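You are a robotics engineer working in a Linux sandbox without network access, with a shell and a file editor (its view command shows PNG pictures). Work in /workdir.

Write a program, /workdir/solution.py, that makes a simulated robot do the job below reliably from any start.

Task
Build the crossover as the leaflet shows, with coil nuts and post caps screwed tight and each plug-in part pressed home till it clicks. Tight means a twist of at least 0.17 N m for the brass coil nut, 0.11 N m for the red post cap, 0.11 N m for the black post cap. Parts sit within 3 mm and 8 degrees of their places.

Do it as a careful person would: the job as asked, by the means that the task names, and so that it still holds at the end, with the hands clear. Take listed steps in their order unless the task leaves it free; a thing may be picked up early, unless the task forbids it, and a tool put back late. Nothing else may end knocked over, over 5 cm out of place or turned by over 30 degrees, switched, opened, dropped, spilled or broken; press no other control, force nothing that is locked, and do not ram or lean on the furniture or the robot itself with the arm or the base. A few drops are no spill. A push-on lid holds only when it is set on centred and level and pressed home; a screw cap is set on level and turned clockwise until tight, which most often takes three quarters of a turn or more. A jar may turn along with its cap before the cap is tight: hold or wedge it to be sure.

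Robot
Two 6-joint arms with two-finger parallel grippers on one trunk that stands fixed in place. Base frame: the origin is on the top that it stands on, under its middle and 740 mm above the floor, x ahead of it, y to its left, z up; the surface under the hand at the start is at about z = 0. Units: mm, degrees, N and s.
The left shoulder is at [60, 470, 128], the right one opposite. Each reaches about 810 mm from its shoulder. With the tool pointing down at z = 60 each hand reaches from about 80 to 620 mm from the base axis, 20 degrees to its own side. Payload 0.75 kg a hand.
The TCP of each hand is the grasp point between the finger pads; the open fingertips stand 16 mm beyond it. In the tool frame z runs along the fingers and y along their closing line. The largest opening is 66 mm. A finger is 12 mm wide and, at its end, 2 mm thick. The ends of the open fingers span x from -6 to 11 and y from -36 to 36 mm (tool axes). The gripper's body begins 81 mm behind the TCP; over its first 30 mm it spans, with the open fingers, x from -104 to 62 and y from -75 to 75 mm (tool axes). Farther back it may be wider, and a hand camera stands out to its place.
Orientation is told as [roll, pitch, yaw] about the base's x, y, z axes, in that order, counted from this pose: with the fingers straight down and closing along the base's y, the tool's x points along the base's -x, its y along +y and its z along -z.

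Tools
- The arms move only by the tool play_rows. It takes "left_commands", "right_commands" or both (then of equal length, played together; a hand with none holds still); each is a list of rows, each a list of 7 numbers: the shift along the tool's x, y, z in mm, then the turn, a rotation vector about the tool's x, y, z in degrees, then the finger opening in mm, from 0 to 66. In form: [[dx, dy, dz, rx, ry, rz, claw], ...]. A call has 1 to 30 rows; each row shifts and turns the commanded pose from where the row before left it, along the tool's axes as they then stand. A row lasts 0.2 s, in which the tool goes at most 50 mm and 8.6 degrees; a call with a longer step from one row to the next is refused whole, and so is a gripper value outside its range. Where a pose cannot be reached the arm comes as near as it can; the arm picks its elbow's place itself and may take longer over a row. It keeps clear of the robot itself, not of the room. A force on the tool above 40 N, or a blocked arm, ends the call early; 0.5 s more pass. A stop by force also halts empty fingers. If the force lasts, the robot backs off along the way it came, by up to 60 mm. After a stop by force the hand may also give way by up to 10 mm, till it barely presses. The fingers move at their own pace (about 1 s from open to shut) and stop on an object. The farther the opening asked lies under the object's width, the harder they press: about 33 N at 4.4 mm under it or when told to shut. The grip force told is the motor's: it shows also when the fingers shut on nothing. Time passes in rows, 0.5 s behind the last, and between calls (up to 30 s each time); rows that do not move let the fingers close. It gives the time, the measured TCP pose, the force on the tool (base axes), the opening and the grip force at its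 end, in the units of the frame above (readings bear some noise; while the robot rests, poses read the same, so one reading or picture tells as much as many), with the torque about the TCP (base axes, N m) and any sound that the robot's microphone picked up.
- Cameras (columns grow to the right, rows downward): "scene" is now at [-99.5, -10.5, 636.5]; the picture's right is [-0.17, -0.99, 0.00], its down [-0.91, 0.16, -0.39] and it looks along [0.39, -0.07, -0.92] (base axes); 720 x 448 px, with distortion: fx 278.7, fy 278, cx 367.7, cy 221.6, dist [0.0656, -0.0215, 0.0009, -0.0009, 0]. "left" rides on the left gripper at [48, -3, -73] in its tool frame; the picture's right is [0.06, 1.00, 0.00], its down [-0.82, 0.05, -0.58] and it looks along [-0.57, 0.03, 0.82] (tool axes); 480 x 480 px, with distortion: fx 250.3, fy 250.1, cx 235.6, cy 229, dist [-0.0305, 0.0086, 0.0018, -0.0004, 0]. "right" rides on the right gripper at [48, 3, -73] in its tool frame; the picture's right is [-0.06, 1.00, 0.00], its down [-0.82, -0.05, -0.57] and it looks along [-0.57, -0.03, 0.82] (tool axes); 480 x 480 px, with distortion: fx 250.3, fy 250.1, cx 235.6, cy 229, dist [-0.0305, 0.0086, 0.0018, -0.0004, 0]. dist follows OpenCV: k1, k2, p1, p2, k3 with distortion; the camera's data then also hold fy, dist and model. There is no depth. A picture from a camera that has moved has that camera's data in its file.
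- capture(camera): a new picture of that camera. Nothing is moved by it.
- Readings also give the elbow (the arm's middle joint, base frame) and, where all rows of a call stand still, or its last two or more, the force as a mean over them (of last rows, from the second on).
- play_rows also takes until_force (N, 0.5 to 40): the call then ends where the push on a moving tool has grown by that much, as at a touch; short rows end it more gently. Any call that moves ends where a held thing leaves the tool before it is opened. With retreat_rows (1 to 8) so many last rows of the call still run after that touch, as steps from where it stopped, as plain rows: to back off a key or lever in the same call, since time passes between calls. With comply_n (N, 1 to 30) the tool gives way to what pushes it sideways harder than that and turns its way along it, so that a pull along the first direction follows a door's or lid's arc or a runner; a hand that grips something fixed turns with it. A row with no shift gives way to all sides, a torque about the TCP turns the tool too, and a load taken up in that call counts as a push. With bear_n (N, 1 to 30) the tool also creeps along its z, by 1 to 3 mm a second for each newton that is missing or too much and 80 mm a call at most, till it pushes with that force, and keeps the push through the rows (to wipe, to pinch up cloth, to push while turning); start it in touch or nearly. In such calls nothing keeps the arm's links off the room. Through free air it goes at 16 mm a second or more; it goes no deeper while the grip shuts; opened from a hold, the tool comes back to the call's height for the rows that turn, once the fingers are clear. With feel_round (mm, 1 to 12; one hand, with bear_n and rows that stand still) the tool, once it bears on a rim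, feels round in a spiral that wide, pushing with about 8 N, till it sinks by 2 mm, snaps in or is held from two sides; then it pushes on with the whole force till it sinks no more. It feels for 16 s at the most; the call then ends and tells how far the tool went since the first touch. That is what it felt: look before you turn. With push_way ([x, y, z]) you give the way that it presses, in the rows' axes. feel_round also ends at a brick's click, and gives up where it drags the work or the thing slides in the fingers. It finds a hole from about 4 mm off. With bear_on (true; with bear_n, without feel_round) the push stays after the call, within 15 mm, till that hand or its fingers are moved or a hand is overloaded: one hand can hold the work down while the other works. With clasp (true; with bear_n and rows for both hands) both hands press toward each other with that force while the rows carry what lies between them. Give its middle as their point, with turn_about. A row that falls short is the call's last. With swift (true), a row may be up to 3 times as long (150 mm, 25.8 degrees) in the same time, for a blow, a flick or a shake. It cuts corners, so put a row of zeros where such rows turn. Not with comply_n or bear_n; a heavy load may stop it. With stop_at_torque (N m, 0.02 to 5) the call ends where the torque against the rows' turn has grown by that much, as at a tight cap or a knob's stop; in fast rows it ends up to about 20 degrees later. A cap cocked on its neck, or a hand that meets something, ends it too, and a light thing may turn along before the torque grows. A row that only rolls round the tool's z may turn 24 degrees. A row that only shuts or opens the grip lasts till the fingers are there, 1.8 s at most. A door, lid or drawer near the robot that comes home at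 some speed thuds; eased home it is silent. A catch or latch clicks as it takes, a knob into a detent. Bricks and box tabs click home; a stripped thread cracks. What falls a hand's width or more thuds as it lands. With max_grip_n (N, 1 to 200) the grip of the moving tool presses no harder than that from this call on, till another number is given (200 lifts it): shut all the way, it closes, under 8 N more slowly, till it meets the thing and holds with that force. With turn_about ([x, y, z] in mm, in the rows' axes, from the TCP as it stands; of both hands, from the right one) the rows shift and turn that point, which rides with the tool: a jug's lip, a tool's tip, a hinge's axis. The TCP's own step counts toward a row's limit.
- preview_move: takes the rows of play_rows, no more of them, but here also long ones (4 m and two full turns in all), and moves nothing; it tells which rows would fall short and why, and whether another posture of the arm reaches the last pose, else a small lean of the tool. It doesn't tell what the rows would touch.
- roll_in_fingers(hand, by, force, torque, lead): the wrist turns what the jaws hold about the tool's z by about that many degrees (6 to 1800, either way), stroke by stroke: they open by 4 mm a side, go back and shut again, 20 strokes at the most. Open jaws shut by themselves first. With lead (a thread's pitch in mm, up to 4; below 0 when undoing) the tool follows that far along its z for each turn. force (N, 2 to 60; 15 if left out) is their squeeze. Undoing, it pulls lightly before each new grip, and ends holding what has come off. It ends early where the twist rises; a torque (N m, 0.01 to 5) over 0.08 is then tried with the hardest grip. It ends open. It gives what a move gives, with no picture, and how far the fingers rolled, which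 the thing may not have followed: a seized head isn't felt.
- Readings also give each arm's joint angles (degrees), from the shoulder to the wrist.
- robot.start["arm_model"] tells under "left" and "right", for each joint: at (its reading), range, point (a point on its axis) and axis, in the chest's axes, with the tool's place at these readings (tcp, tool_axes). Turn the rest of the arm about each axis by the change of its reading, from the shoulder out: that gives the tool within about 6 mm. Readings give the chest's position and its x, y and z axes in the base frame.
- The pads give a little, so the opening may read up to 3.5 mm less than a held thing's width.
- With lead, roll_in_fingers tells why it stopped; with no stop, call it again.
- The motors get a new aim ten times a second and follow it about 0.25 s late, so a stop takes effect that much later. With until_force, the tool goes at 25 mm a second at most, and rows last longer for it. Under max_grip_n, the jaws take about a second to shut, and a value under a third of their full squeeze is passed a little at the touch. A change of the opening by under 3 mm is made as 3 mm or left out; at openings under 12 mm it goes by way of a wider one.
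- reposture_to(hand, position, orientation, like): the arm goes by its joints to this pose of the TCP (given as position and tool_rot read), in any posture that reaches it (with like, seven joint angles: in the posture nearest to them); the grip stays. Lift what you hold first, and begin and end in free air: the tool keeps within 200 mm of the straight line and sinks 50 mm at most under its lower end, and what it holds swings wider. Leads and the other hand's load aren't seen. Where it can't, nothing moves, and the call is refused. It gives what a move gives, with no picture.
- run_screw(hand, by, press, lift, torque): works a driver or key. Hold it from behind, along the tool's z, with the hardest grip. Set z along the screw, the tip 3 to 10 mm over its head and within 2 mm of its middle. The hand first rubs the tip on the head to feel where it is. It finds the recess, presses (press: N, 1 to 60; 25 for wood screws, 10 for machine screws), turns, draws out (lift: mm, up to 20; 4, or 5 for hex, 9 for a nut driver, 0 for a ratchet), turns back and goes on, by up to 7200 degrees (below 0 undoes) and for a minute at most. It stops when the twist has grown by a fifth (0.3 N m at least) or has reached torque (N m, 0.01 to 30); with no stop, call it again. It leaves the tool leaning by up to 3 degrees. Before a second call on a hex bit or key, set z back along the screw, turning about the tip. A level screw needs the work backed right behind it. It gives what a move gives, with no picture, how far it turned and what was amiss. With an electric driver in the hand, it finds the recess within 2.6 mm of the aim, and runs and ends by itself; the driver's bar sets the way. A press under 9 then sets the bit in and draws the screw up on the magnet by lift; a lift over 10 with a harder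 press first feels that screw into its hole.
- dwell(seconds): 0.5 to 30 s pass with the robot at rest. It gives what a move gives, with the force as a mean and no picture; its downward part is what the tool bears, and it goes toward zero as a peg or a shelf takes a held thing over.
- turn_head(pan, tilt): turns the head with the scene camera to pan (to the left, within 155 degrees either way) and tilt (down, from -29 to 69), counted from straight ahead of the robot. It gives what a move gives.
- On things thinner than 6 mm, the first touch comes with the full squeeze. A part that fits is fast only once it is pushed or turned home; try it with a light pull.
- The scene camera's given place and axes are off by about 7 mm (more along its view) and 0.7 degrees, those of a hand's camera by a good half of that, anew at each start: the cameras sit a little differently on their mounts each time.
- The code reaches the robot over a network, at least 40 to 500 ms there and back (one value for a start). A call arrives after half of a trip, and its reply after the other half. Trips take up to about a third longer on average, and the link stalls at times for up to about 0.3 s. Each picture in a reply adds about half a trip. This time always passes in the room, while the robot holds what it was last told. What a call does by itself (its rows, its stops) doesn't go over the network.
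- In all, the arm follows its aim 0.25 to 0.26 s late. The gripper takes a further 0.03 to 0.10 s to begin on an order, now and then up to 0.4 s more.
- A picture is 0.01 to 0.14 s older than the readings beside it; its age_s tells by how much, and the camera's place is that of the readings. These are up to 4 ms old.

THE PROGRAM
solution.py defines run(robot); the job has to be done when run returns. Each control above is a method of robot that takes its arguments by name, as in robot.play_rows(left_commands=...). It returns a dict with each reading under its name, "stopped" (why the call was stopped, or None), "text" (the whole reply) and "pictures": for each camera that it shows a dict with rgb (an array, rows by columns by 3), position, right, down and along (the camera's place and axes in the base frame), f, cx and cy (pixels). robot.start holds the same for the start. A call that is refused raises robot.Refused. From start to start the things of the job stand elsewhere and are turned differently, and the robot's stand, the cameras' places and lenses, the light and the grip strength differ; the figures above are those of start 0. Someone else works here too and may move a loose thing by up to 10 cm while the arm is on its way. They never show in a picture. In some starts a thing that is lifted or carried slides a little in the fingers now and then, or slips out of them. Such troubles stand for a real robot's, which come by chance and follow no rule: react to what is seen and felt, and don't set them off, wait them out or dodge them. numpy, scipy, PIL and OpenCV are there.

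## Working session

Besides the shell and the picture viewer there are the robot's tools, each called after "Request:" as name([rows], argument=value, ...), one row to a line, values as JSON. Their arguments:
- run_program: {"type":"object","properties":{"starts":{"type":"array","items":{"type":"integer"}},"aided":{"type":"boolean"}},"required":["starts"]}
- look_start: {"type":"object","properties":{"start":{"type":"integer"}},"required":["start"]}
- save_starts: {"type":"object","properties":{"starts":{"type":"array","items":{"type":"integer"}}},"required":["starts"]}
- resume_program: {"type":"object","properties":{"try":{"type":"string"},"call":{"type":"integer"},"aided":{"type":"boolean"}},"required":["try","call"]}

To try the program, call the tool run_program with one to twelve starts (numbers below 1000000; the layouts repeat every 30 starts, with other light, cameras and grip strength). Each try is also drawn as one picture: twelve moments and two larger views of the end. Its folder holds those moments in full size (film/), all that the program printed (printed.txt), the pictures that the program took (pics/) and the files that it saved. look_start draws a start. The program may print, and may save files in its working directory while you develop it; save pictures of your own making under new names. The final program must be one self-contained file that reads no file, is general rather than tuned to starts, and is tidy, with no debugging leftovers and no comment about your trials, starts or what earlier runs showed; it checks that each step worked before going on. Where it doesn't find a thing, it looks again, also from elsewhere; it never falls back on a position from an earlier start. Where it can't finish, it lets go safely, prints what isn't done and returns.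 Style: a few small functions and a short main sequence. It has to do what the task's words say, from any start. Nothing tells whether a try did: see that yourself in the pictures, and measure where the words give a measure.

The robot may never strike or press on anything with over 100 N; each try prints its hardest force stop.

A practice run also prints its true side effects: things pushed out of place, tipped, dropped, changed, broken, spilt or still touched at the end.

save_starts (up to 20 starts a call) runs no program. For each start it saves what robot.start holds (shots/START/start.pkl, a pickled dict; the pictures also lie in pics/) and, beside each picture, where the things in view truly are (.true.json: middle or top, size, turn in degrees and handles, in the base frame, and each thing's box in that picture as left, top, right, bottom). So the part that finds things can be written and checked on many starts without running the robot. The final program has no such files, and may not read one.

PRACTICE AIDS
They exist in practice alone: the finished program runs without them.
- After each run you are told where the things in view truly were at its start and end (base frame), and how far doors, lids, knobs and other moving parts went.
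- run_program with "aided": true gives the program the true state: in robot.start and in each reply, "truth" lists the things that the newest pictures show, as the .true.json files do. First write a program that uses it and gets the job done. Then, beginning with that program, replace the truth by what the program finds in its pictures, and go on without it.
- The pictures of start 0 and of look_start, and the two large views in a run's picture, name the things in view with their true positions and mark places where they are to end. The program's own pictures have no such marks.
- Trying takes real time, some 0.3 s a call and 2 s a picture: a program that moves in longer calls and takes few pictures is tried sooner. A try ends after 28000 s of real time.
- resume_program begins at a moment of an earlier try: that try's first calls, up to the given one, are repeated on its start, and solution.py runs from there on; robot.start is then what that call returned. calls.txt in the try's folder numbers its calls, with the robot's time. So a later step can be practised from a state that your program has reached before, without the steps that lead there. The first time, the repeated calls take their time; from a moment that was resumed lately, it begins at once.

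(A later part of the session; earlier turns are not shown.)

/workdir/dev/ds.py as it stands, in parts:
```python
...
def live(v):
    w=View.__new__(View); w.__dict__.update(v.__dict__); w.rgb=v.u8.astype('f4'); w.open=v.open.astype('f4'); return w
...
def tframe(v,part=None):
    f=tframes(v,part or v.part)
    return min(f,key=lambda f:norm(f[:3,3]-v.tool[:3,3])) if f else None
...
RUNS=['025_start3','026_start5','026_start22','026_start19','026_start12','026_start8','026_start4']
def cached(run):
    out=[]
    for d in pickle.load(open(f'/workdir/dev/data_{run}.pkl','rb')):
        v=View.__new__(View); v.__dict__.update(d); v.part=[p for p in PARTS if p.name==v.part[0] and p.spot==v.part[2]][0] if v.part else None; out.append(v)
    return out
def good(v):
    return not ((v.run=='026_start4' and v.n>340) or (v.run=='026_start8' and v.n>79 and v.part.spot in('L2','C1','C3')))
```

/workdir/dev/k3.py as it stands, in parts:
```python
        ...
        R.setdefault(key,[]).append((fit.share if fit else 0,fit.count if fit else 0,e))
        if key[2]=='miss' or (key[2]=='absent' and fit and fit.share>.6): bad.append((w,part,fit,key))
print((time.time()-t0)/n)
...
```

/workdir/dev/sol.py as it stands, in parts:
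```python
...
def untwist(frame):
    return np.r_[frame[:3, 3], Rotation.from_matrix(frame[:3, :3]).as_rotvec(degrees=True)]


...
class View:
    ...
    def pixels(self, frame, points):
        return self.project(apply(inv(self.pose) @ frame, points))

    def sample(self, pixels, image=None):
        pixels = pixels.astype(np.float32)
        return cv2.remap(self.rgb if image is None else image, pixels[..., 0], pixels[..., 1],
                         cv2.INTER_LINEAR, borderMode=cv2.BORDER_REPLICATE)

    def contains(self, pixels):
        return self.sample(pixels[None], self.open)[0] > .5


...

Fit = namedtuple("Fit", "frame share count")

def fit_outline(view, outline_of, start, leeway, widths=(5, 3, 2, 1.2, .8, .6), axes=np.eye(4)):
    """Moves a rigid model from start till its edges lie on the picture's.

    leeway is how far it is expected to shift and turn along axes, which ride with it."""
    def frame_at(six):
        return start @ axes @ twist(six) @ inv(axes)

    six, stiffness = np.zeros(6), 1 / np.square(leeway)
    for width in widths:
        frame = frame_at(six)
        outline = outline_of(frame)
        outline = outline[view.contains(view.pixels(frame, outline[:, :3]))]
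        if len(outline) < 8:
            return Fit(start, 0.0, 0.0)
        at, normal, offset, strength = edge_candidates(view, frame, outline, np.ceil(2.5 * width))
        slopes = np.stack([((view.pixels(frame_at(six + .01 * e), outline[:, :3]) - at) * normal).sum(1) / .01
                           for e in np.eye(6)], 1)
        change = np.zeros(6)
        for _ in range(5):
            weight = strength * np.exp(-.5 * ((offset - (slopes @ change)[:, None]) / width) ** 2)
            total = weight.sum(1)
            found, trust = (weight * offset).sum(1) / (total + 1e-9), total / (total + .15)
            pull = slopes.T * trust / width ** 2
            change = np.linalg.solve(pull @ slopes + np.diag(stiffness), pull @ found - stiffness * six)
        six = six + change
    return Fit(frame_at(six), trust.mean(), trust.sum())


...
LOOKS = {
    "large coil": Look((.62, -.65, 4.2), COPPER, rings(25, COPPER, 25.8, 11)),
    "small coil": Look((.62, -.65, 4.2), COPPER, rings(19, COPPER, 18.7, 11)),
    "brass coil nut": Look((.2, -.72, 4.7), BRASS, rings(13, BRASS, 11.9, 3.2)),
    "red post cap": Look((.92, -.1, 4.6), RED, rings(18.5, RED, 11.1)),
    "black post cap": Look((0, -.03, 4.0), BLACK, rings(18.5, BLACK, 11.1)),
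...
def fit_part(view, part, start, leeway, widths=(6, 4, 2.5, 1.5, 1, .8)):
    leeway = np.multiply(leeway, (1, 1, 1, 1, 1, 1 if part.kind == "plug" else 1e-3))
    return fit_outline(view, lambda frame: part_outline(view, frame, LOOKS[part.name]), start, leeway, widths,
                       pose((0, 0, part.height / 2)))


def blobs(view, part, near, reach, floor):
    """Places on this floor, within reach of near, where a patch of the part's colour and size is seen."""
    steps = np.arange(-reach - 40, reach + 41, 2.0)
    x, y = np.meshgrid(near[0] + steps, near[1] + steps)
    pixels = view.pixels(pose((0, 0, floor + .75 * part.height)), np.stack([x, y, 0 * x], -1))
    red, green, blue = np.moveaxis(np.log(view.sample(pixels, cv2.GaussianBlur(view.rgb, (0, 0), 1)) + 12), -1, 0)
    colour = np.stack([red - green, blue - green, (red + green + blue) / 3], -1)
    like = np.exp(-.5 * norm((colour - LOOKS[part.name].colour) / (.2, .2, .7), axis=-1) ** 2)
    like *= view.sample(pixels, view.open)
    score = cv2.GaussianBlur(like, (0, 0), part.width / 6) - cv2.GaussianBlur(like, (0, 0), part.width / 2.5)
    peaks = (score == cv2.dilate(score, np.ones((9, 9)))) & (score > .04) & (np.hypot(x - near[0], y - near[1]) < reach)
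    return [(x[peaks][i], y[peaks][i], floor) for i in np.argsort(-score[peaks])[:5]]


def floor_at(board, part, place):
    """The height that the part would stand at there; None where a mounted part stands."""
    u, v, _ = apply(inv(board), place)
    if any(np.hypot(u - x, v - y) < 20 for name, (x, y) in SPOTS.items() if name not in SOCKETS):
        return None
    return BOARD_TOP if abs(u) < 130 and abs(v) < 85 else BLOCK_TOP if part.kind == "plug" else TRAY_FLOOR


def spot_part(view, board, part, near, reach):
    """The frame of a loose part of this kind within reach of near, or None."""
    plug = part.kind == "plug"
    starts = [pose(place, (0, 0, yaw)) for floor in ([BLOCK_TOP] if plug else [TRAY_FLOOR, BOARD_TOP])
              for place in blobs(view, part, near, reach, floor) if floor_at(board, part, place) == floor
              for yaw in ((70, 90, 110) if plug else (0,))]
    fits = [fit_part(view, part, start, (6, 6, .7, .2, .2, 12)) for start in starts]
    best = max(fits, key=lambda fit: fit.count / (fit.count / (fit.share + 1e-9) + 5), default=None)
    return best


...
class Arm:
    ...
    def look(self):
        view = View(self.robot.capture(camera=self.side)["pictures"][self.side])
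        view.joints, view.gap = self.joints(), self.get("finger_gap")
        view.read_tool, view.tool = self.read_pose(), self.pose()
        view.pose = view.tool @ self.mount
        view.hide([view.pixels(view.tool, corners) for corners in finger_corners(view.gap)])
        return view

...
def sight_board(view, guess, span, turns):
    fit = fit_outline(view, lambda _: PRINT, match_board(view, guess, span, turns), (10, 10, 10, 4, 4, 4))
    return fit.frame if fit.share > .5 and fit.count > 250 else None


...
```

View /workdir/pics/t1.png

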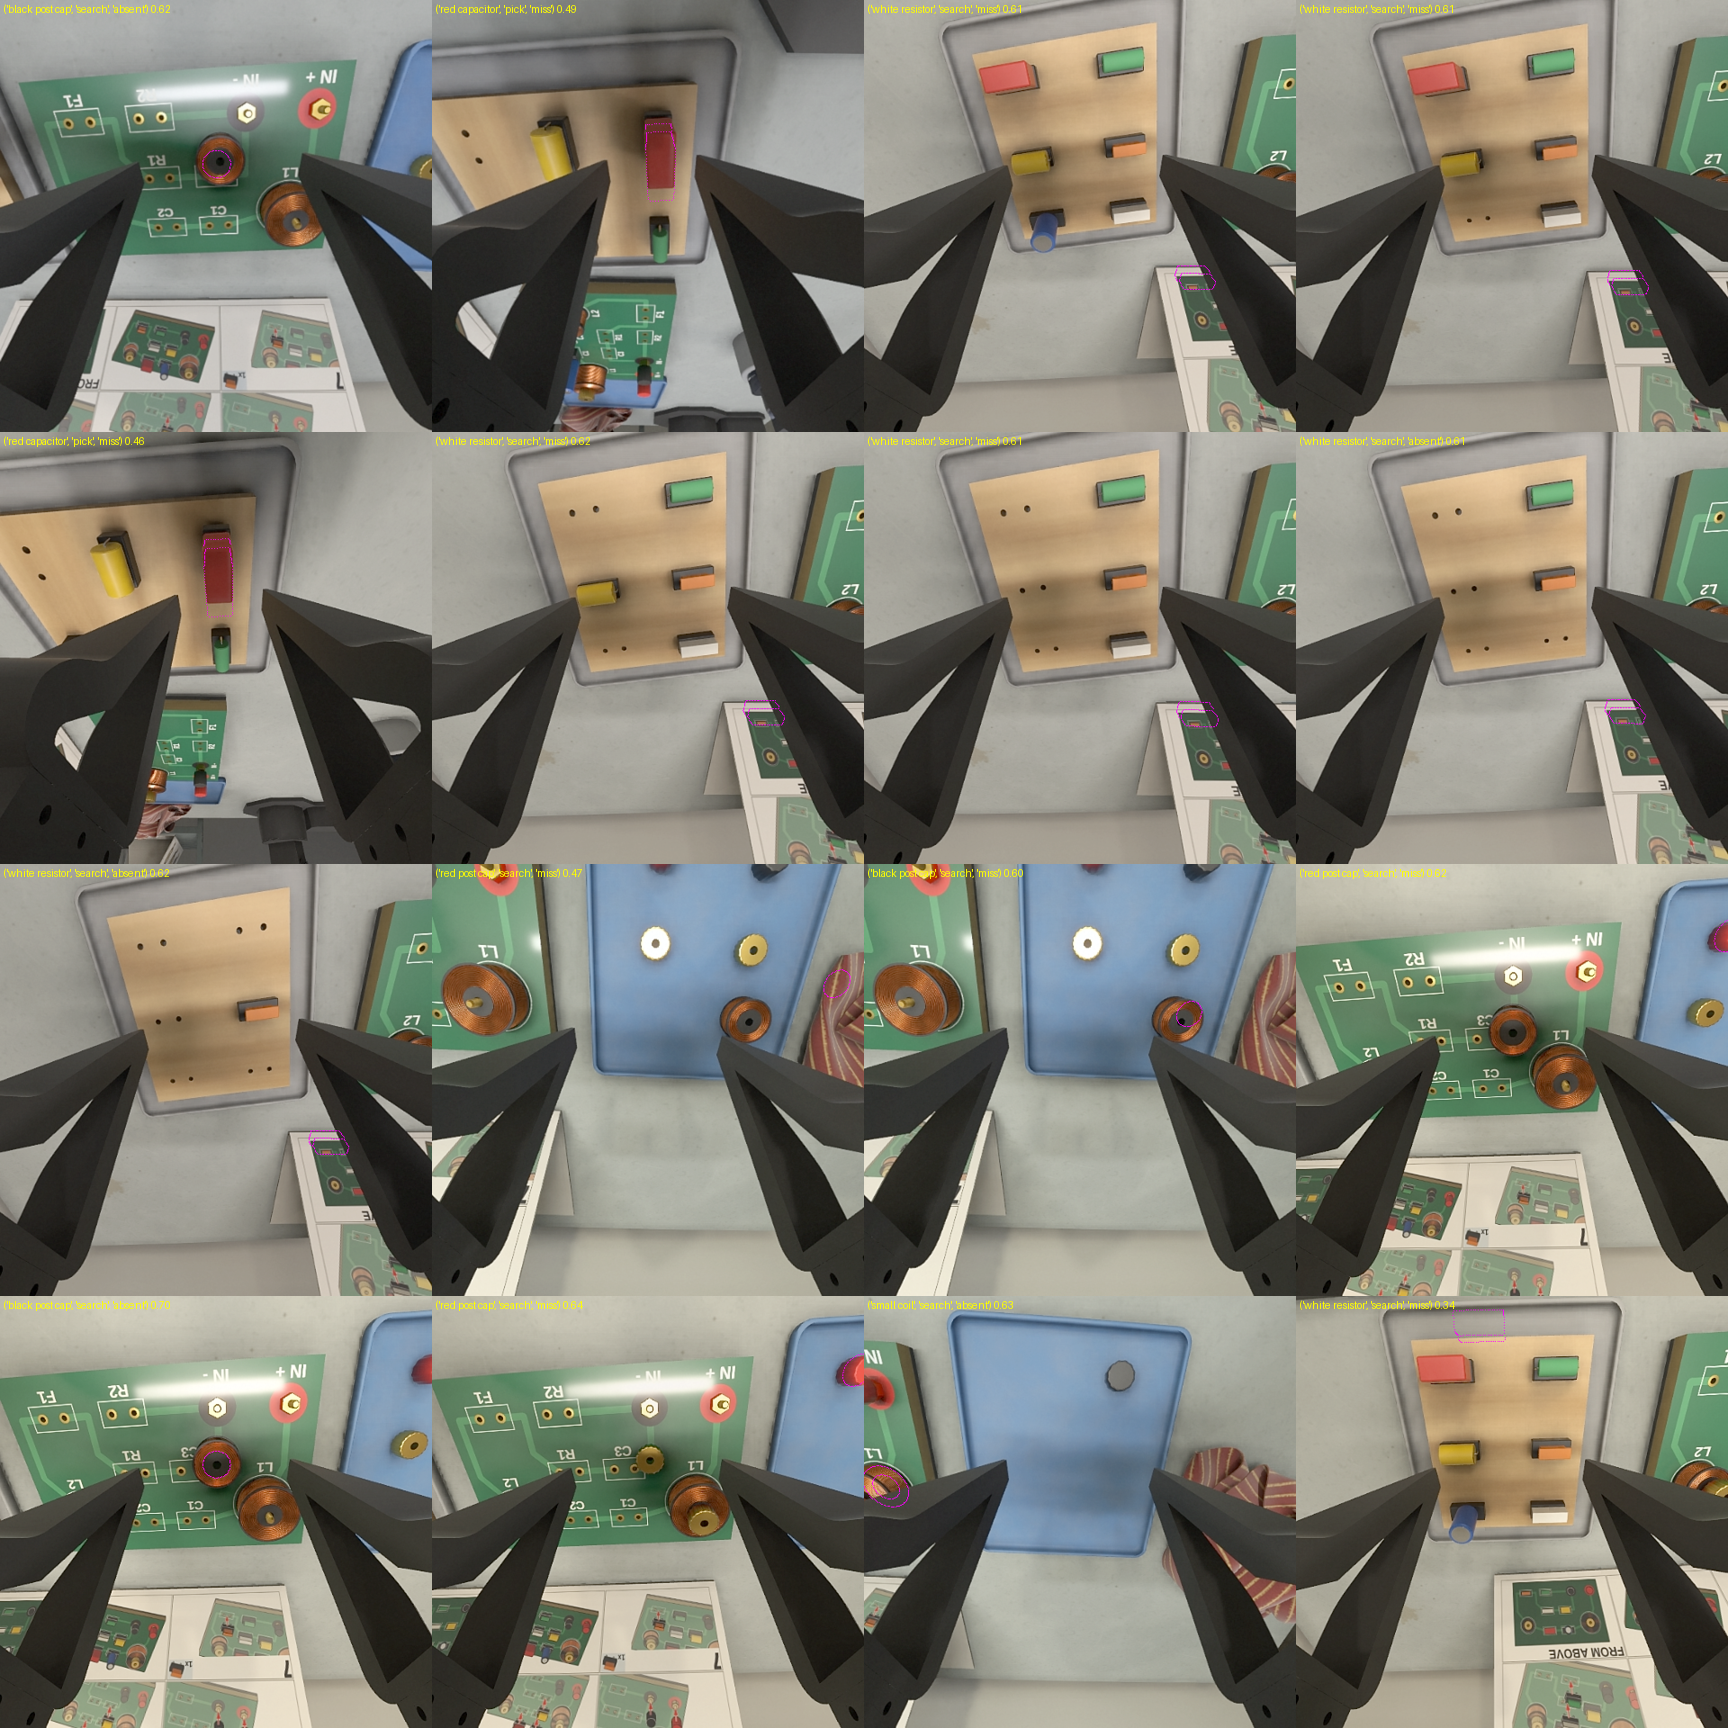

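```bash
cd /workdir/dev; python3 - <<'E'
p='src/20_vision.py'; s=open(p).read()
s=s.replace('''Fit = namedtuple("Fit", "frame share count")''','''# share and whole tell how much was matched of the outline's visible points, and of all its points.
Fit = namedtuple("Fit", "frame share whole")''')
s=s.replace('''        outline = outline_of(frame)
        outline = outline[view.contains(view.pixels(frame, outline[:, :3]))]
''','''        model = outline_of(frame)
        outline = model[view.contains(view.pixels(frame, model[:, :3]))]
''')
s=s.replace("trust.mean(), trust.sum())","trust.mean(), trust.sum() / len(model))")
open(p,'w').write(s)
p='src/40_arm.py'; s=open(p).read(); s=s.replace("fit.count","fit.whole"); open(p,'w').write(s)
p='src/50_setup.py'; s=open(p).read(); s=s.replace("fit.count > 250","fit.whole > .22"); open(p,'w').write(s)
p='src/35_parts.py'; s=open(p).read()
a=s.index("    red, green, blue = np.moveaxis"); b=s.index("def floor_at")
s=s[:a]+'''    look, level = LOOKS[part.name], np.log(view.sample(pixels, cv2.GaussianBlur(view.rgb, (0, 0), 1)) + 12)
    colour = level @ np.array([(1, -1, 0), (0, -1, 1), (1 / 3, 1 / 3, 1 / 3)]).T
    like = np.exp(-.5 * norm((colour - look.colour) / (.25, .25, .8), axis=-1) ** 2) * view.sample(pixels, view.open)
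    like, rich, around = (cv2.GaussianBlur(image, (0, 0), part.width / narrow) for image, narrow in
                          [(like, 7), (level @ look.contrast, 7), (level @ look.contrast, 2.5)])
    score = like * (rich - around)
    peaks = (score == cv2.dilate(score, np.ones((9, 9)))) & (score > .02) & (np.hypot(x - near[0], y - near[1]) < reach)
    return [(x[peaks][i], y[peaks][i], floor) for i in np.argsort(-score[peaks])[:8]]


'''+s[b:]
a=s.index("    best = max(fits")
s=s[:a]+'''    return max(fits, key=lambda fit: fit.whole, default=None)


'''
open(p,'w').write(s)
E
./build.sh; python3 -c "
import sol; print(len(sol.PRINT))"
sed -i 's/fit.count/fit.whole/g; s/fit.share>.6/fit.whole>.6/; s/^    if v.tag==.pick. and V.*$/    if v.tag=="pick": continue/; s/.count.,np/"whole",np/' k3.py; time python3 k3.py
cat > k4.py <<'E'
from ds import *
for r in RUNS[:6]:
  V=[v for v in cached(r) if v.part and good(v)]
  for i,v in enumerate(V):
    if v.tag=='pick' and V[i+1].tag!='pick' and 'sight' in V[i+1].tag:
        part=v.part; f=tframe(v); f[2,3]=19 if part.kind=='plug' else 5 if f[2,3]<15 else 22.6
        h=[fit_part(live(u),part,f,(3,3,.5,.2,.2,3)) for u in V[i-2:i+1]]
        held=inv(v.tool)@h[-1].frame; out=''
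        for u in V[i+1:i+3]:
            fit=fit_part(live(u),part,u.tool@held,(1.5,1.5,1.5,.5,2,2)); d=untwist(inv(u.tool@held)@fit.frame); out+=' | %.2f '%fit.whole+str(np.round(d,1))+' y %.1f'%(inv(u.tool)@fit.frame)[1,3]
        print(r[9:],'%-9s'%part.name[:9],' '.join('%.2f'%x.whole for x in h),np.round(h[0].frame[:3,3]-h[2].frame[:3,3],1),'z %.1f'%(h[2].frame[2,3]-f[2,3]),out)
E
python3 k4.py | sort -k2,3 -s | sed 's/  */ /g' | cut -c1-190
```

```text
1342
0.0894114868140515
('black post cap', 'search', 'absent') 12 share [0.38 0.5  0.62 0.63] whole [0.38 0.5  0.63] err 
('black post cap', 'search', 'hit') 37 share [0.78 0.84 0.85 0.85] whole [0.78 0.84 0.85] err [0.83 1.67]
('black post cap', 'search', 'miss') 5 share [0.64 0.84 0.84 0.85] whole [0.64 0.84 0.85] err 
('blue plug-in capacitor', 'search', 'absent') 30 share [0. 0. 0. 0.] whole [0. 0. 0.] err 
('blue plug-in capacitor', 'search', 'hit') 5 share [0.81 0.84 0.84 0.84] whole [0.81 0.84 0.84] err [1.3  1.66]
('blue plug-in capacitor', 'search', 'miss') 1 share [0.62 0.62 0.62 0.62] whole [0.23 0.23 0.23] err 
('brass coil nut', 'search', 'absent') 18 share [0.   0.29 0.38 0.45] whole [0.   0.14 0.38] err 
('brass coil nut', 'search', 'hit') 35 share [0.73 0.84 0.85 0.86] whole [0.73 0.84 0.86] err [0.61 2.03]
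('brass coil nut', 'search', 'miss') 1 share [0.45 0.45 0.45 0.45] whole [0.45 0.45 0.45] err 
('green resistor', 'search', 'absent') 6 share [0.   0.4  0.49 0.5 ] whole [0.   0.39 0.48] err 
('green resistor', 'search', 'hit') 30 share [0.84 0.85 0.86 0.86] whole [0.84 0.85 0.86] err [0.6  1.66]
('large coil', 'search', 'absent') 47 share [0.   0.29 0.52 0.61] whole [0.   0.12 0.32] err 
('large coil', 'search', 'hit') 7 share [0.84 0.85 0.85 0.85] whole [0.84 0.85 0.85] err [2.05 3.15]
('orange fuse', 'search', 'hit') 36 share [0.71 0.82 0.85 0.85] whole [0.71 0.8  0.85] err [0.66 2.05]
('red capacitor', 'search', 'absent') 23 share [0.   0.   0.25 0.27] whole [0.   0.   0.27] err 
('red capacitor', 'search', 'hit') 13 share [0.79 0.83 0.85 0.85] whole [0.79 0.83 0.85] err [0.73 1.87]
('red post cap', 'search', 'absent') 17 share [0.   0.49 0.53 0.55] whole [0.   0.49 0.55] err 
('red post cap', 'search', 'hit') 34 share [0.83 0.85 0.86 0.86] whole [0.83 0.85 0.86] err [0.69 1.36]
('red post cap', 'search', 'miss') 3 share [0.47 0.61 0.63 0.63] whole [0.23 0.35 0.47] err 
('small coil', 'search', 'absent') 33 share [0.   0.28 0.55 0.65] whole [0.   0.21 0.34] err 
('small coil', 'search', 'hit') 21 share [0.84 0.85 0.86 0.86] whole [0.82 0.85 0.86] err [1.51 3.05]
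('white resistor', 'search', 'absent') 12 share [0.31 0.52 0.61 0.62] whole [0.24 0.45 0.61] err 
('white resistor', 'search', 'hit') 24 share [0.81 0.85 0.85 0.86] whole [0.81 0.85 0.86] err [0.94 3.02]
('yellow capacitor', 'search', 'absent') 18 share [0.   0.22 0.56 0.58] whole [0.   0.22 0.58] err 
('yellow capacitor', 'search', 'hit') 18 share [0.81 0.83 0.84 0.84] whole [0.74 0.82 0.84] err [1.42 2.72]
15
3 black pos 0.69 0.62 0.60 [-0.8 -0. 0.2] z -0.9 | 0.60 [ 2.2 -0.9 -3.4 -0. 4. 0. ] y 0.0 | 0.58 [ 1.9 -0.8 -3. 0.1 4.3 -0. ] y 0.1
5 black pos 0.76 0.69 0.64 [-1.2 0.2 0.4] z -1.1 | 0.63 [ 1.2 -0.4 -2.8 -0.1 3.7 0. ] y -0.1 | 0.60 [ 1.3 -0.5 -2.8 0.1 3.5 -0. ] y -0.2
22 black pos 0.69 0.62 0.59 [-1. -0.2 -0.1] z -0.1 | 0.61 [ 1.6 0.6 -2.7 -0. 3.4 0. ] y 0.5 | 0.64 [ 1.6 0.5 -2.8 -0.1 3.4 0. ] y 0.4
19 black pos 0.70 0.63 0.63 [-0.7 -0.6 -0.2] z -0.2 | 0.63 [ 2. -1.2 -2.9 -0. 3.1 0. ] y 0.3 | 0.65 [ 1.2 -1.3 -2.1 0.1 4. -0. ] y 0.2
12 black pos 0.72 0.68 0.66 [-1.2 -0.4 -0.2] z -0.4 | 0.58 [ 1.8 0.2 -2.8 0.1 2.4 -0. ] y 0.3 | 0.56 [ 1.9 0.1 -3. -0. 2.3 0. ] y 0.1
8 black pos 0.76 0.72 0.62 [-0.8 0. 0.1] z -0.5 | 0.57 [ 2. -0. -3. -0.1 2.9 0. ] y 0.1 | 0.46 [ 0.8 -0. -2.3 -0.1 4.7 0. ] y 0.1
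3 blue plug 0.81 0.83 0.82 [-0.1 -0.3 0.7] z 0.3 | 0.57 [ 0. -0.3 -0. 0.1 0. -0.1] y -0.2 | 0.56 [ 0.3 -0.3 -0.2 0.1 -0.1 -0. ] y -0.2
5 blue plug 0.85 0.85 0.78 [ 0.4 -0.9 -0.5] z -0.7 | 0.62 [ 0.2 -0.6 0.3 0.6 -0.2 0.5] y -0.1 | 0.64 [ 0.5 -0.6 0.1 0.6 0. 0.4] y -0.0
22 blue plug 0.85 0.82 0.83 [-0.1 -0.4 0.5] z 0.2 | 0.59 [ 0.3 0.8 -0.1 0.1 0.1 0.4] y -0.2 | 0.56 [ 0.4 1. -0.4 0.2 0.2 0.9] y -0.1
19 blue plug 0.83 0.84 0.83 [-0.3 -1. 0.7] z -1.0 | 0.57 [-0.4 -1.8 0.4 0.6 -0.2 -0.4] y -0.4 | 0.57 [-0.4 -1.7 0.3 0.7 -0.1 -0.3] y -0.2
12 blue plug 0.85 0.83 0.82 [-0.6 -0.6 0.3] z -0.4 | 0.57 [-0.8 -1.4 0.6 0.8 -0.2 0.3] y -0.2 | 0.55 [-0.6 -1.3 0.5 0.8 -0.3 0.3] y -0.2
3 brass coi 0.84 0.78 0.81 [-0.6 0.2 0.3] z -1.5 | 0.45 [-1.5 -0.8 -0.1 0. -3.8 0. ] y 0.0 | 0.46 [-3.4 -0.8 3.9 -0. -1.6 -0. ] y 0.0
3 brass coi 0.82 0.79 0.83 [-1. 0.1 0.4] z -1.2 | 0.32 [-2.3 -1.1 2.6 -0.1 -3.4 -0. ] y -0.5 | 0.58 [-0.1 -0.5 0.1 -0.2 -1. -0. ] y 0.0
3 brass coi 0.81 0.71 0.72 [-0.3 -0.1 0.8] z -0.9 | 0.43 [-1.6 0.1 0.3 -0.1 -1.9 -0. ] y -0.0 | 0.50 [-1.6 0.1 2.1 0. -2.9 0. ] y -0.0
5 brass coi 0.82 0.76 0.77 [-0.9 0. 0.2] z -0.9 | 0.53 [-0.8 -0.2 -0.6 -0.2 -4.7 -0. ] y 0.0 | 0.44 [-2.3 0. 1.5 0.1 -1.7 0. ] y 0.2
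5 brass coi 0.80 0.71 0.73 [-0.8 0.6 0.1] z -0.6 | 0.44 [-1.5 0.5 -0.1 0.1 -2.6 0. ] y -0.1 | 0.53 [-0.9 0.5 1.6 -0. -4.5 -0. ] y -0.0
5 brass coi 0.71 0.66 0.66 [-0.7 -0.2 1.4] z -0.8 | 0.39 [-1.7 -0.4 1.2 0. -4.2 0. ] y -0.2 | 0.45 [-1.8 -0.3 2.6 -0.1 -3.6 -0. ] y -0.1
22 brass coi 0.85 0.78 0.83 [-0.9 -0.3 0.1] z -0.7 | 0.42 [-1. 0.3 -0. 0.1 -4.8 0. ] y 0.1 | 0.42 [-3.3 0.1 2.8 -0. -0.3 -0. ] y -0.1
22 brass coi 0.85 0.80 0.80 [-0.8 0.2 0.3] z -0.7 | 0.36 [-2.2 -0.9 3.5 -0.1 -6.5 -0. ] y -0.6 | 0.50 [-0.5 -0.3 1.6 -0. -4.5 0. ] y 0.0
22 brass coi 0.80 0.70 0.73 [-0.9 -0.1 1.4] z -0.8 | 0.39 [-1.8 0.5 0.4 -0.2 -5.1 -0. ] y -0.0 | 0.47 [-2.2 0.5 2.1 0.3 -2.7 0. ] y -0.0
19 brass coi 0.85 0.81 0.83 [-0.7 -0.4 -0.4] z -0.3 | 0.41 [-0.8 -0.5 0.2 -0. -5.8 -0. ] y 0.1 | 0.41 [-1.6 -0.6 1. -0. -0.9 -0. ] y 0.0
19 brass coi 0.85 0.83 0.83 [-0.8 -0.5 -0.2] z -0.5 | 0.44 [-1.2 -0.6 1.6 -0. -7.1 -0. ] y -0.0 | 0.51 [-0. -0.5 -0.2 -0.2 0.2 -0. ] y 0.1
19 brass coi 0.68 0.65 0.70 [-0.5 -0.3 0.8] z -0.1 | 0.46 [-1.7 -0.9 0.1 0.2 -0.6 0. ] y -0.2 | 0.50 [-1.2 -0.6 1.6 0.3 -2.9 0. ] y 0.1
12 brass coi 0.85 0.79 0.79 [-0.2 -0.1 -0.3] z -0.6 | 0.42 [-1.5 0.2 1. -0.1 -2.3 -0. ] y 0.1 | 0.42 [-2.8 0.1 3.7 -0.1 0.9 0. ] y 0.0
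12 brass coi 0.85 0.79 0.81 [-0.7 -0.4 -0.3] z -0.5 | 0.42 [-2.4 -0.8 2.7 -0. -2.7 -0. ] y 0.4 | 0.50 [-0.9 -1.1 1.5 -0.1 -3. -0. ] y 0.1
12 brass coi 0.72 0.63 0.64 [-0.9 -0.1 1.5] z -0.5 | 0.40 [-0.5 -0.4 -0.1 -0. -2.5 -0. ] y 0.1 | 0.44 [-1.6 -0.1 2.6 0.1 -2.4 0. ] y 0.4
8 brass coi 0.83 0.81 0.83 [-0.7 0.1 0.1] z -0.7 | 0.43 [-1. 0.3 -0.3 -0. -5.7 -0. ] y 0.0 | 0.40 [-2.9 0. 2.1 -0. 1.6 0. ] y -0.2
3 green res 0.80 0.81 0.81 [ 0.2 -0.7 0.4] z -0.1 | 0.65 [ 0.2 -0.6 0.2 -0. -2.3 -0.5] y -0.1 | 0.61 [ 0.5 -0.6 -0.2 -0.3 -2.5 -0.1] y -0.1
5 green res 0.83 0.83 0.83 [-0.1 -0.6 0.2] z -0.1 | 0.67 [-0. -0. -0.2 0.2 -1.4 0.1] y -0.0 | 0.57 [ 0.6 -0. -1. 0.2 0.2 0.2] y -0.0
22 green res 0.83 0.83 0.83 [ 0.4 -0.1 0.2] z 0.0 | 0.69 [ 0. -1.1 0.1 -0.1 -2.1 -0.2] y -0.0 | 0.56 [ 0.1 -1. 0. -0.1 -2.1 -0.2] y 0.0
19 green res 0.82 0.82 0.80 [ 0.7 -0.2 -0.1] z -0.3 | 0.53 [ 0.7 -1.8 -0.3 -0.1 -3.1 -0. ] y -0.0 | 0.52 [ 1. -1.9 -1.3 -0.2 -2.8 -0.2] y -0.2
12 green res 0.82 0.82 0.81 [ 0.1 0.1 -0.1] z -0.5 | 0.57 [ 0.8 -1. -0.3 -0. -2.8 -0.2] y -0.1 | 0.47 [ 0.6 -0.8 -0.4 0.4 -2.1 -0.8] y 0.1
8 green res 0.82 0.81 0.79 [ 0.2 0.5 -0.3] z 1.0 | 0.63 [ 0.1 -0.4 0.5 -0.1 -1.5 -0.6] y -0.1 | 0.60 [-0. -0.4 0.1 -0.2 0.9 -0.6] y -0.1
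3 large coi 0.84 0.83 0.84 [-0.2 -0.1 -1. ] z 0.5 | 0.71 [ 0.2 -0.9 -0.5 0.1 -0.6 0. ] y 0.2 | 0.72 [ 0. -0.9 -0.3 0.1 -0.2 0. ] y 0.2
5 large coi 0.83 0.83 0.82 [ 0.4 -0.1 -1.6] z 1.4 | 0.71 [ 0.6 -0.2 -0.6 0.2 -0.3 0. ] y 0.2 | 0.71 [ 0.9 -0.2 -0.8 0.2 -0.7 0. ] y 0.2
22 large coi 0.85 0.85 0.85 [-0.3 0.1 -1.2] z 1.8 | 0.73 [-0.3 -0.2 -0.4 0.1 0.1 -0. ] y 0.2 | 0.73 [-0.2 -0.2 -0.5 0. -0.1 -0. ] y 0.2
19 large coi 0.85 0.85 0.85 [ 0.1 -0.3 -0.9] z 1.5 | 0.72 [-0.2 -0.8 -0.4 -0.2 -0.1 -0. ] y 0.1 | 0.72 [-0.1 -0.8 -0.4 -0.2 -0.3 -0. ] y 0.1
12 large coi 0.85 0.84 0.83 [ 0.2 -0.1 -1.5] z 1.8 | 0.71 [ 0.2 -0.6 -0.4 -0.1 -0.3 -0. ] y 0.2 | 0.71 [ 0.4 -0.6 -0.4 -0.2 -0.6 -0. ] y 0.1
8 large coi 0.84 0.84 0.84 [ 0.1 0. -1. ] z 1.5 | 0.71 [ 0.2 -0.2 -0.4 -0.2 -0.2 -0. ] y 0.0 | 0.71 [ 0.2 -0.2 -0.4 -0.3 -0.2 -0. ] y -0.0
3 orange fu 0.79 0.79 0.79 [ 0.4 -0.6 0.9] z -0.2 | 0.66 [-0.1 -0. -0.2 0.2 0.8 0.1] y 0.0 | 0.64 [-0.1 -0. 0.1 0.3 0.7 0.2] y 0.0
5 orange fu 0.83 0.80 0.82 [ 0.1 -0.7 0.1] z -0.4 | 0.64 [ 0.3 -0. -1.2 0.2 2.8 0.6] y -0.1 | 0.62 [-1.5 -0. 1.6 0.7 -3.4 0.6] y -0.0
22 orange fu 0.80 0.79 0.80 [ 0.4 -0.4 0.8] z -0.1 | 0.66 [ 0.7 -0.1 -0.8 -0.4 0.7 -0.8] y -0.0 | 0.60 [-1.3 0.2 0.3 0.5 1.9 -1. ] y 0.2
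19 orange fu 0.74 0.78 0.82 [ 0.4 -0.8 0.3] z -0.1 | 0.62 [ 0.5 -1.3 -1.2 0.2 0.6 -0.2] y -0.1 | 0.57 [ 0.3 -1.3 0.1 0.2 -0.8 -0.5] y -0.0
12 orange fu 0.76 0.80 0.79 [-0.3 -0.2 0.5] z -0.4 | 0.63 [-0.2 -0.3 -0.8 -0.5 -0. -0.9] y -0.2 | 0.48 [-2.1 -0.1 -0.7 0. -1.7 -1.3] y -0.0
8 orange fu 0.83 0.79 0.81 [0. 0. 0.] z 0.7 | 0.60 [-0.6 1.2 1.6 0.2 -4.4 0.5] y 0.0 | 0.62 [-0.6 1.1 1.2 0. -4.1 0.1] y -0.1
3 red capac 0.76 0.80 0.83 [ 0. -0.6 0. ] z -0.1 | 0.55 [-0.6 -0.3 -1.9 0.4 0.9 0.7] y 0.1 | 0.51 [ 0.4 -0.4 -1.7 0.3 -2.1 0.2] y -0.0
5 red capac 0.79 0.80 0.85 [ 0.1 -1.2 1. ] z -1.0 | 0.58 [ 0.2 -0.2 0.5 0.3 -1.8 0.8] y 0.1 | 0.55 [-0.3 -0.2 0.6 0.3 0.1 0.9] y 0.0
22 red capac 0.83 0.83 0.85 [ 0.4 -0.9 0.3] z -0.1 | 0.55 [ 0.1 0.4 0.3 -0.1 -1. -0.3] y 0.1 | 0.54 [ 0.2 0.3 -0.2 -0.1 0.5 -0.2] y -0.0
19 red capac 0.83 0.82 0.81 [-0. -1.1 0.6] z -0.8 | 0.60 [ 0. -1.8 0.3 -0.4 -1.9 -0.4] y -0.1 | 0.58 [ 0. -1.5 0.5 0.1 -0.7 -0. ] y 0.2
12 red capac 0.81 0.81 0.82 [-0.5 -0.4 0.9] z -0.9 | 0.44 [ 0.2 -1.1 0.5 -0.2 -2.8 -1. ] y -0.1 | 0.54 [ 0.1 -1.4 0.7 -0.6 -2.2 -1.2] y -0.4
8 red capac 0.80 0.78 0.82 [ 0.3 0.2 -0.2] z 1.1 | 0.56 [-0.4 -0.1 0.7 0.2 -1.3 -0.4] y -0.0 | 0.53 [-0.7 0. 0.7 0.3 -0.1 -0.8] y 0.1
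3 red post 0.66 0.65 0.65 [-0.5 0. 0.3] z -0.6 | 0.60 [ 1.8 0.5 -2.8 0.3 4.2 -0. ] y 0.1 | 0.47 [-0.8 0.6 2.8 0.1 -6.2 0. ] y 0.2
5 red post 0.76 0.69 0.68 [ 0.1 0.1 -0.3] z -0.0 | 0.47 [ 1.2 -0.3 -1.3 0.1 -3.3 0. ] y 0.0 | 0.59 [ 1.4 -0.4 -3.3 0.1 4.5 -0. ] y -0.1
22 red post 0.68 0.64 0.64 [-1. -0.1 0. ] z -0.3 | 0.64 [ 2.1 1.2 -3.5 -0.1 3.1 0. ] y 0.4 | 0.63 [ 1.6 1.2 -3. -0. 3.7 0. ] y 0.5
19 red post 0.66 0.62 0.63 [-0.7 -0.3 0.1] z -0.2 | 0.63 [ 1.3 -0.3 -2.6 0.1 3.6 -0. ] y 0.2 | 0.66 [ 0.7 -0.3 -2. 0.2 4.1 -0. ] y 0.2
12 red post 0.68 0.66 0.65 [-0.3 -0.3 -0. ] z -0.3 | 0.58 [ 1.1 -0.2 -3.2 -0.2 3.1 0. ] y 0.3 | 0.45 [ 0.1 -0.3 -0.7 -0. -1.4 -0. ] y 0.3
8 red post 0.72 0.70 0.69 [-1.2 -0.1 1. ] z -1.0 | 0.45 [ 0.3 1. 0.4 -0.1 -5.2 -0. ] y 0.2 | 0.45 [-1.2 1.1 2.5 0. -6. 0. ] y 0.3
3 small coi 0.85 0.85 0.84 [ 0.1 -0.1 -1. ] z 0.9 | 0.73 [ 0.6 -0.6 -0.4 0.2 -1.6 0. ] y 0.1 | 0.73 [ 0.4 -0.6 -0.2 0.3 -1.3 0. ] y 0.2
3 small coi 0.86 0.85 0.84 [-0. -0.7 -0.6] z 0.3 | 0.75 [ 0.3 0.4 -0.3 -0. -0.3 -0. ] y 0.0 | 0.75 [ 0.2 0.5 -0.2 0.1 -0.2 0. ] y 0.0
5 small coi 0.83 0.83 0.82 [ 0.5 -0.1 -1.4] z 1.3 | 0.73 [ 1. 0.5 -0.6 -0.3 -1.9 -0. ] y -0.1 | 0.72 [ 0.8 0.6 -0.3 -0.1 -1.6 -0. ] y 0.1
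5 small coi 0.86 0.85 0.85 [ 0.4 -0.5 -0.6] z 0.5 | 0.74 [ 0.1 -0.4 -0.3 0.2 0.3 -0. ] y 0.0 | 0.74 [ 0.1 -0.4 -0.3 0.2 0.3 -0. ] y 0.0
22 small coi 0.86 0.85 0.85 [ 0.4 -0.1 -0.9] z 1.8 | 0.76 [ 0.4 -0.6 -0.3 -0.2 -0.4 -0. ] y -0.0 | 0.76 [ 1.2 -0.6 -0.8 -0.2 -1.7 -0. ] y -0.0
22 small coi 0.85 0.85 0.85 [ 0.3 -0.2 -0.4] z 0.1 | 0.76 [ 0.5 0.6 -0.3 0.2 -0.4 0. ] y -0.2 | 0.75 [ 0.3 0.6 -0.2 0.1 -0.1 0. ] y -0.2
19 small coi 0.86 0.86 0.85 [ 0.2 -0.3 -0.6] z 1.5 | 0.76 [ 0.6 -0.2 -0.2 -0.1 -1.4 -0. ] y -0.0 | 0.76 [ 0.5 -0.2 -0.1 -0.1 -1.2 -0. ] y 0.0
19 small coi 0.83 0.83 0.83 [ 0.4 0.1 -0.4] z 0.9 | 0.75 [ 0.3 -1.2 -0.6 -0.2 -0.4 -0. ] y -0.2 | 0.76 [ 0.4 -1.1 -0.6 0.1 -0.6 0. ] y -0.1
12 small coi 0.85 0.85 0.84 [ 0.2 -0.7 -1.2] z 1.9 | 0.74 [ 0.8 -1. -0.3 -0. -1.4 -0. ] y 0.2 | 0.75 [ 0.7 -0.9 -0.2 0.1 -1.3 0. ] y 0.2
12 small coi 0.84 0.83 0.82 [ 0.3 -0.1 -0.4] z 0.1 | 0.74 [ 0.4 0.5 -0.6 0.1 -0.7 0. ] y -0.0 | 0.73 [ 0. 0.5 -0.2 0.1 -0.2 0. ] y 0.0
8 small coi 0.84 0.84 0.84 [ 0.1 -0.3 -1.3] z 1.6 | 0.74 [ 1.5 -0.6 -0.5 -0.2 -1.5 -0. ] y -0.1 | 0.73 [ 1.3 -0.5 -0.3 -0. -1.3 -0. ] y -0.0
3 white res 0.85 0.86 0.85 [ 0.1 -0.4 0.4] z 0.2 | 0.60 [ 0.2 -0.8 -0.3 0.5 -0.5 0.2] y 0.1 | 0.66 [ 0.8 -0.8 -0.6 0.8 -2. -0.1] y 0.1
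5 white res 0.86 0.86 0.84 [-0.2 -0.4 -0. ] z 0.1 | 0.68 [ 0. -0.7 -0.5 0.8 0.1 0.4] y 0.0 | 0.69 [-0. -0.7 0.1 0.2 -0.4 0.8] y -0.0
22 white res 0.85 0.86 0.85 [-0.1 -0.3 0. ] z 0.2 | 0.66 [-0.1 -0.8 -0. 0.3 0.4 -0.2] y 0.1 | 0.66 [-0.1 -0.9 0. 0. 0.3 -0.3] y -0.0
19 white res 0.86 0.86 0.84 [-0. -0.6 0.4] z -0.4 | 0.66 [ 0.7 -1.6 -0.3 -0. -0.8 -0.1] y -0.2 | 0.63 [ 0.6 -1.5 -0. 0.3 -0.9 0.2] y -0.1
12 white res 0.86 0.86 0.84 [-0.2 -0.1 -0.2] z 0.2 | 0.66 [ 0.3 -1.7 -0.1 -0. -1. 0.2] y -0.1 | 0.62 [ 0.6 -1.7 -0.1 0.1 -2. 0.4] y -0.0
8 white res 0.85 0.85 0.83 [ 0.4 0.6 -0.2] z 1.2 | 0.66 [-0.1 0.7 0.2 -0.3 -0.1 -0.3] y -0.1 | 0.65 [-0.1 0.7 0.1 -0.2 -0. -0.4] y -0.1
3 yellow ca 0.80 0.81 0.82 [-0.1 0.4 -0.9] z 1.0 | 0.56 [ 0.1 -0.6 -0.3 0.1 -0.1 0.1] y 0.0 | 0.56 [ 0.6 -0.6 -0.6 0.3 -1.5 0. ] y 0.1
5 yellow ca 0.82 0.84 0.82 [-0.1 0. -0.7] z 0.4 | 0.60 [-0.2 -0.5 -0.9 0.1 -0.4 0.5] y -0.1 | 0.57 [-0.1 -0.4 -1. 0.1 -0.5 0.9] y 0.0
22 yellow ca 0.84 0.81 0.84 [ 0.3 0.2 -1. ] z 1.0 | 0.55 [ 0. 0.2 -0.3 0.1 -0.3 -0.2] y 0.1 | 0.56 [ 0.1 0. -0.4 -0.2 -0.7 0.1] y -0.1
19 yellow ca 0.83 0.82 0.83 [ 0.6 -0. -0.4] z -0.0 | 0.58 [ 0.3 -0.6 -0.7 0.1 -0.3 -0.4] y -0.1 | 0.56 [ 0.4 -0.5 -0.6 0.3 -0.5 0. ] y 0.0
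12 yellow ca 0.83 0.80 0.81 [-0.1 0.3 -0.8] z 0.3 | 0.53 [ 0.5 -1.2 -0.8 0.2 -0.2 -0.2] y -0.1 | 0.49 [-0.1 -0.9 0.3 -0.1 -1. -2.1] y 0.2
real	0m45.482s
user	0m45.313s
sys	0m0.320s
```

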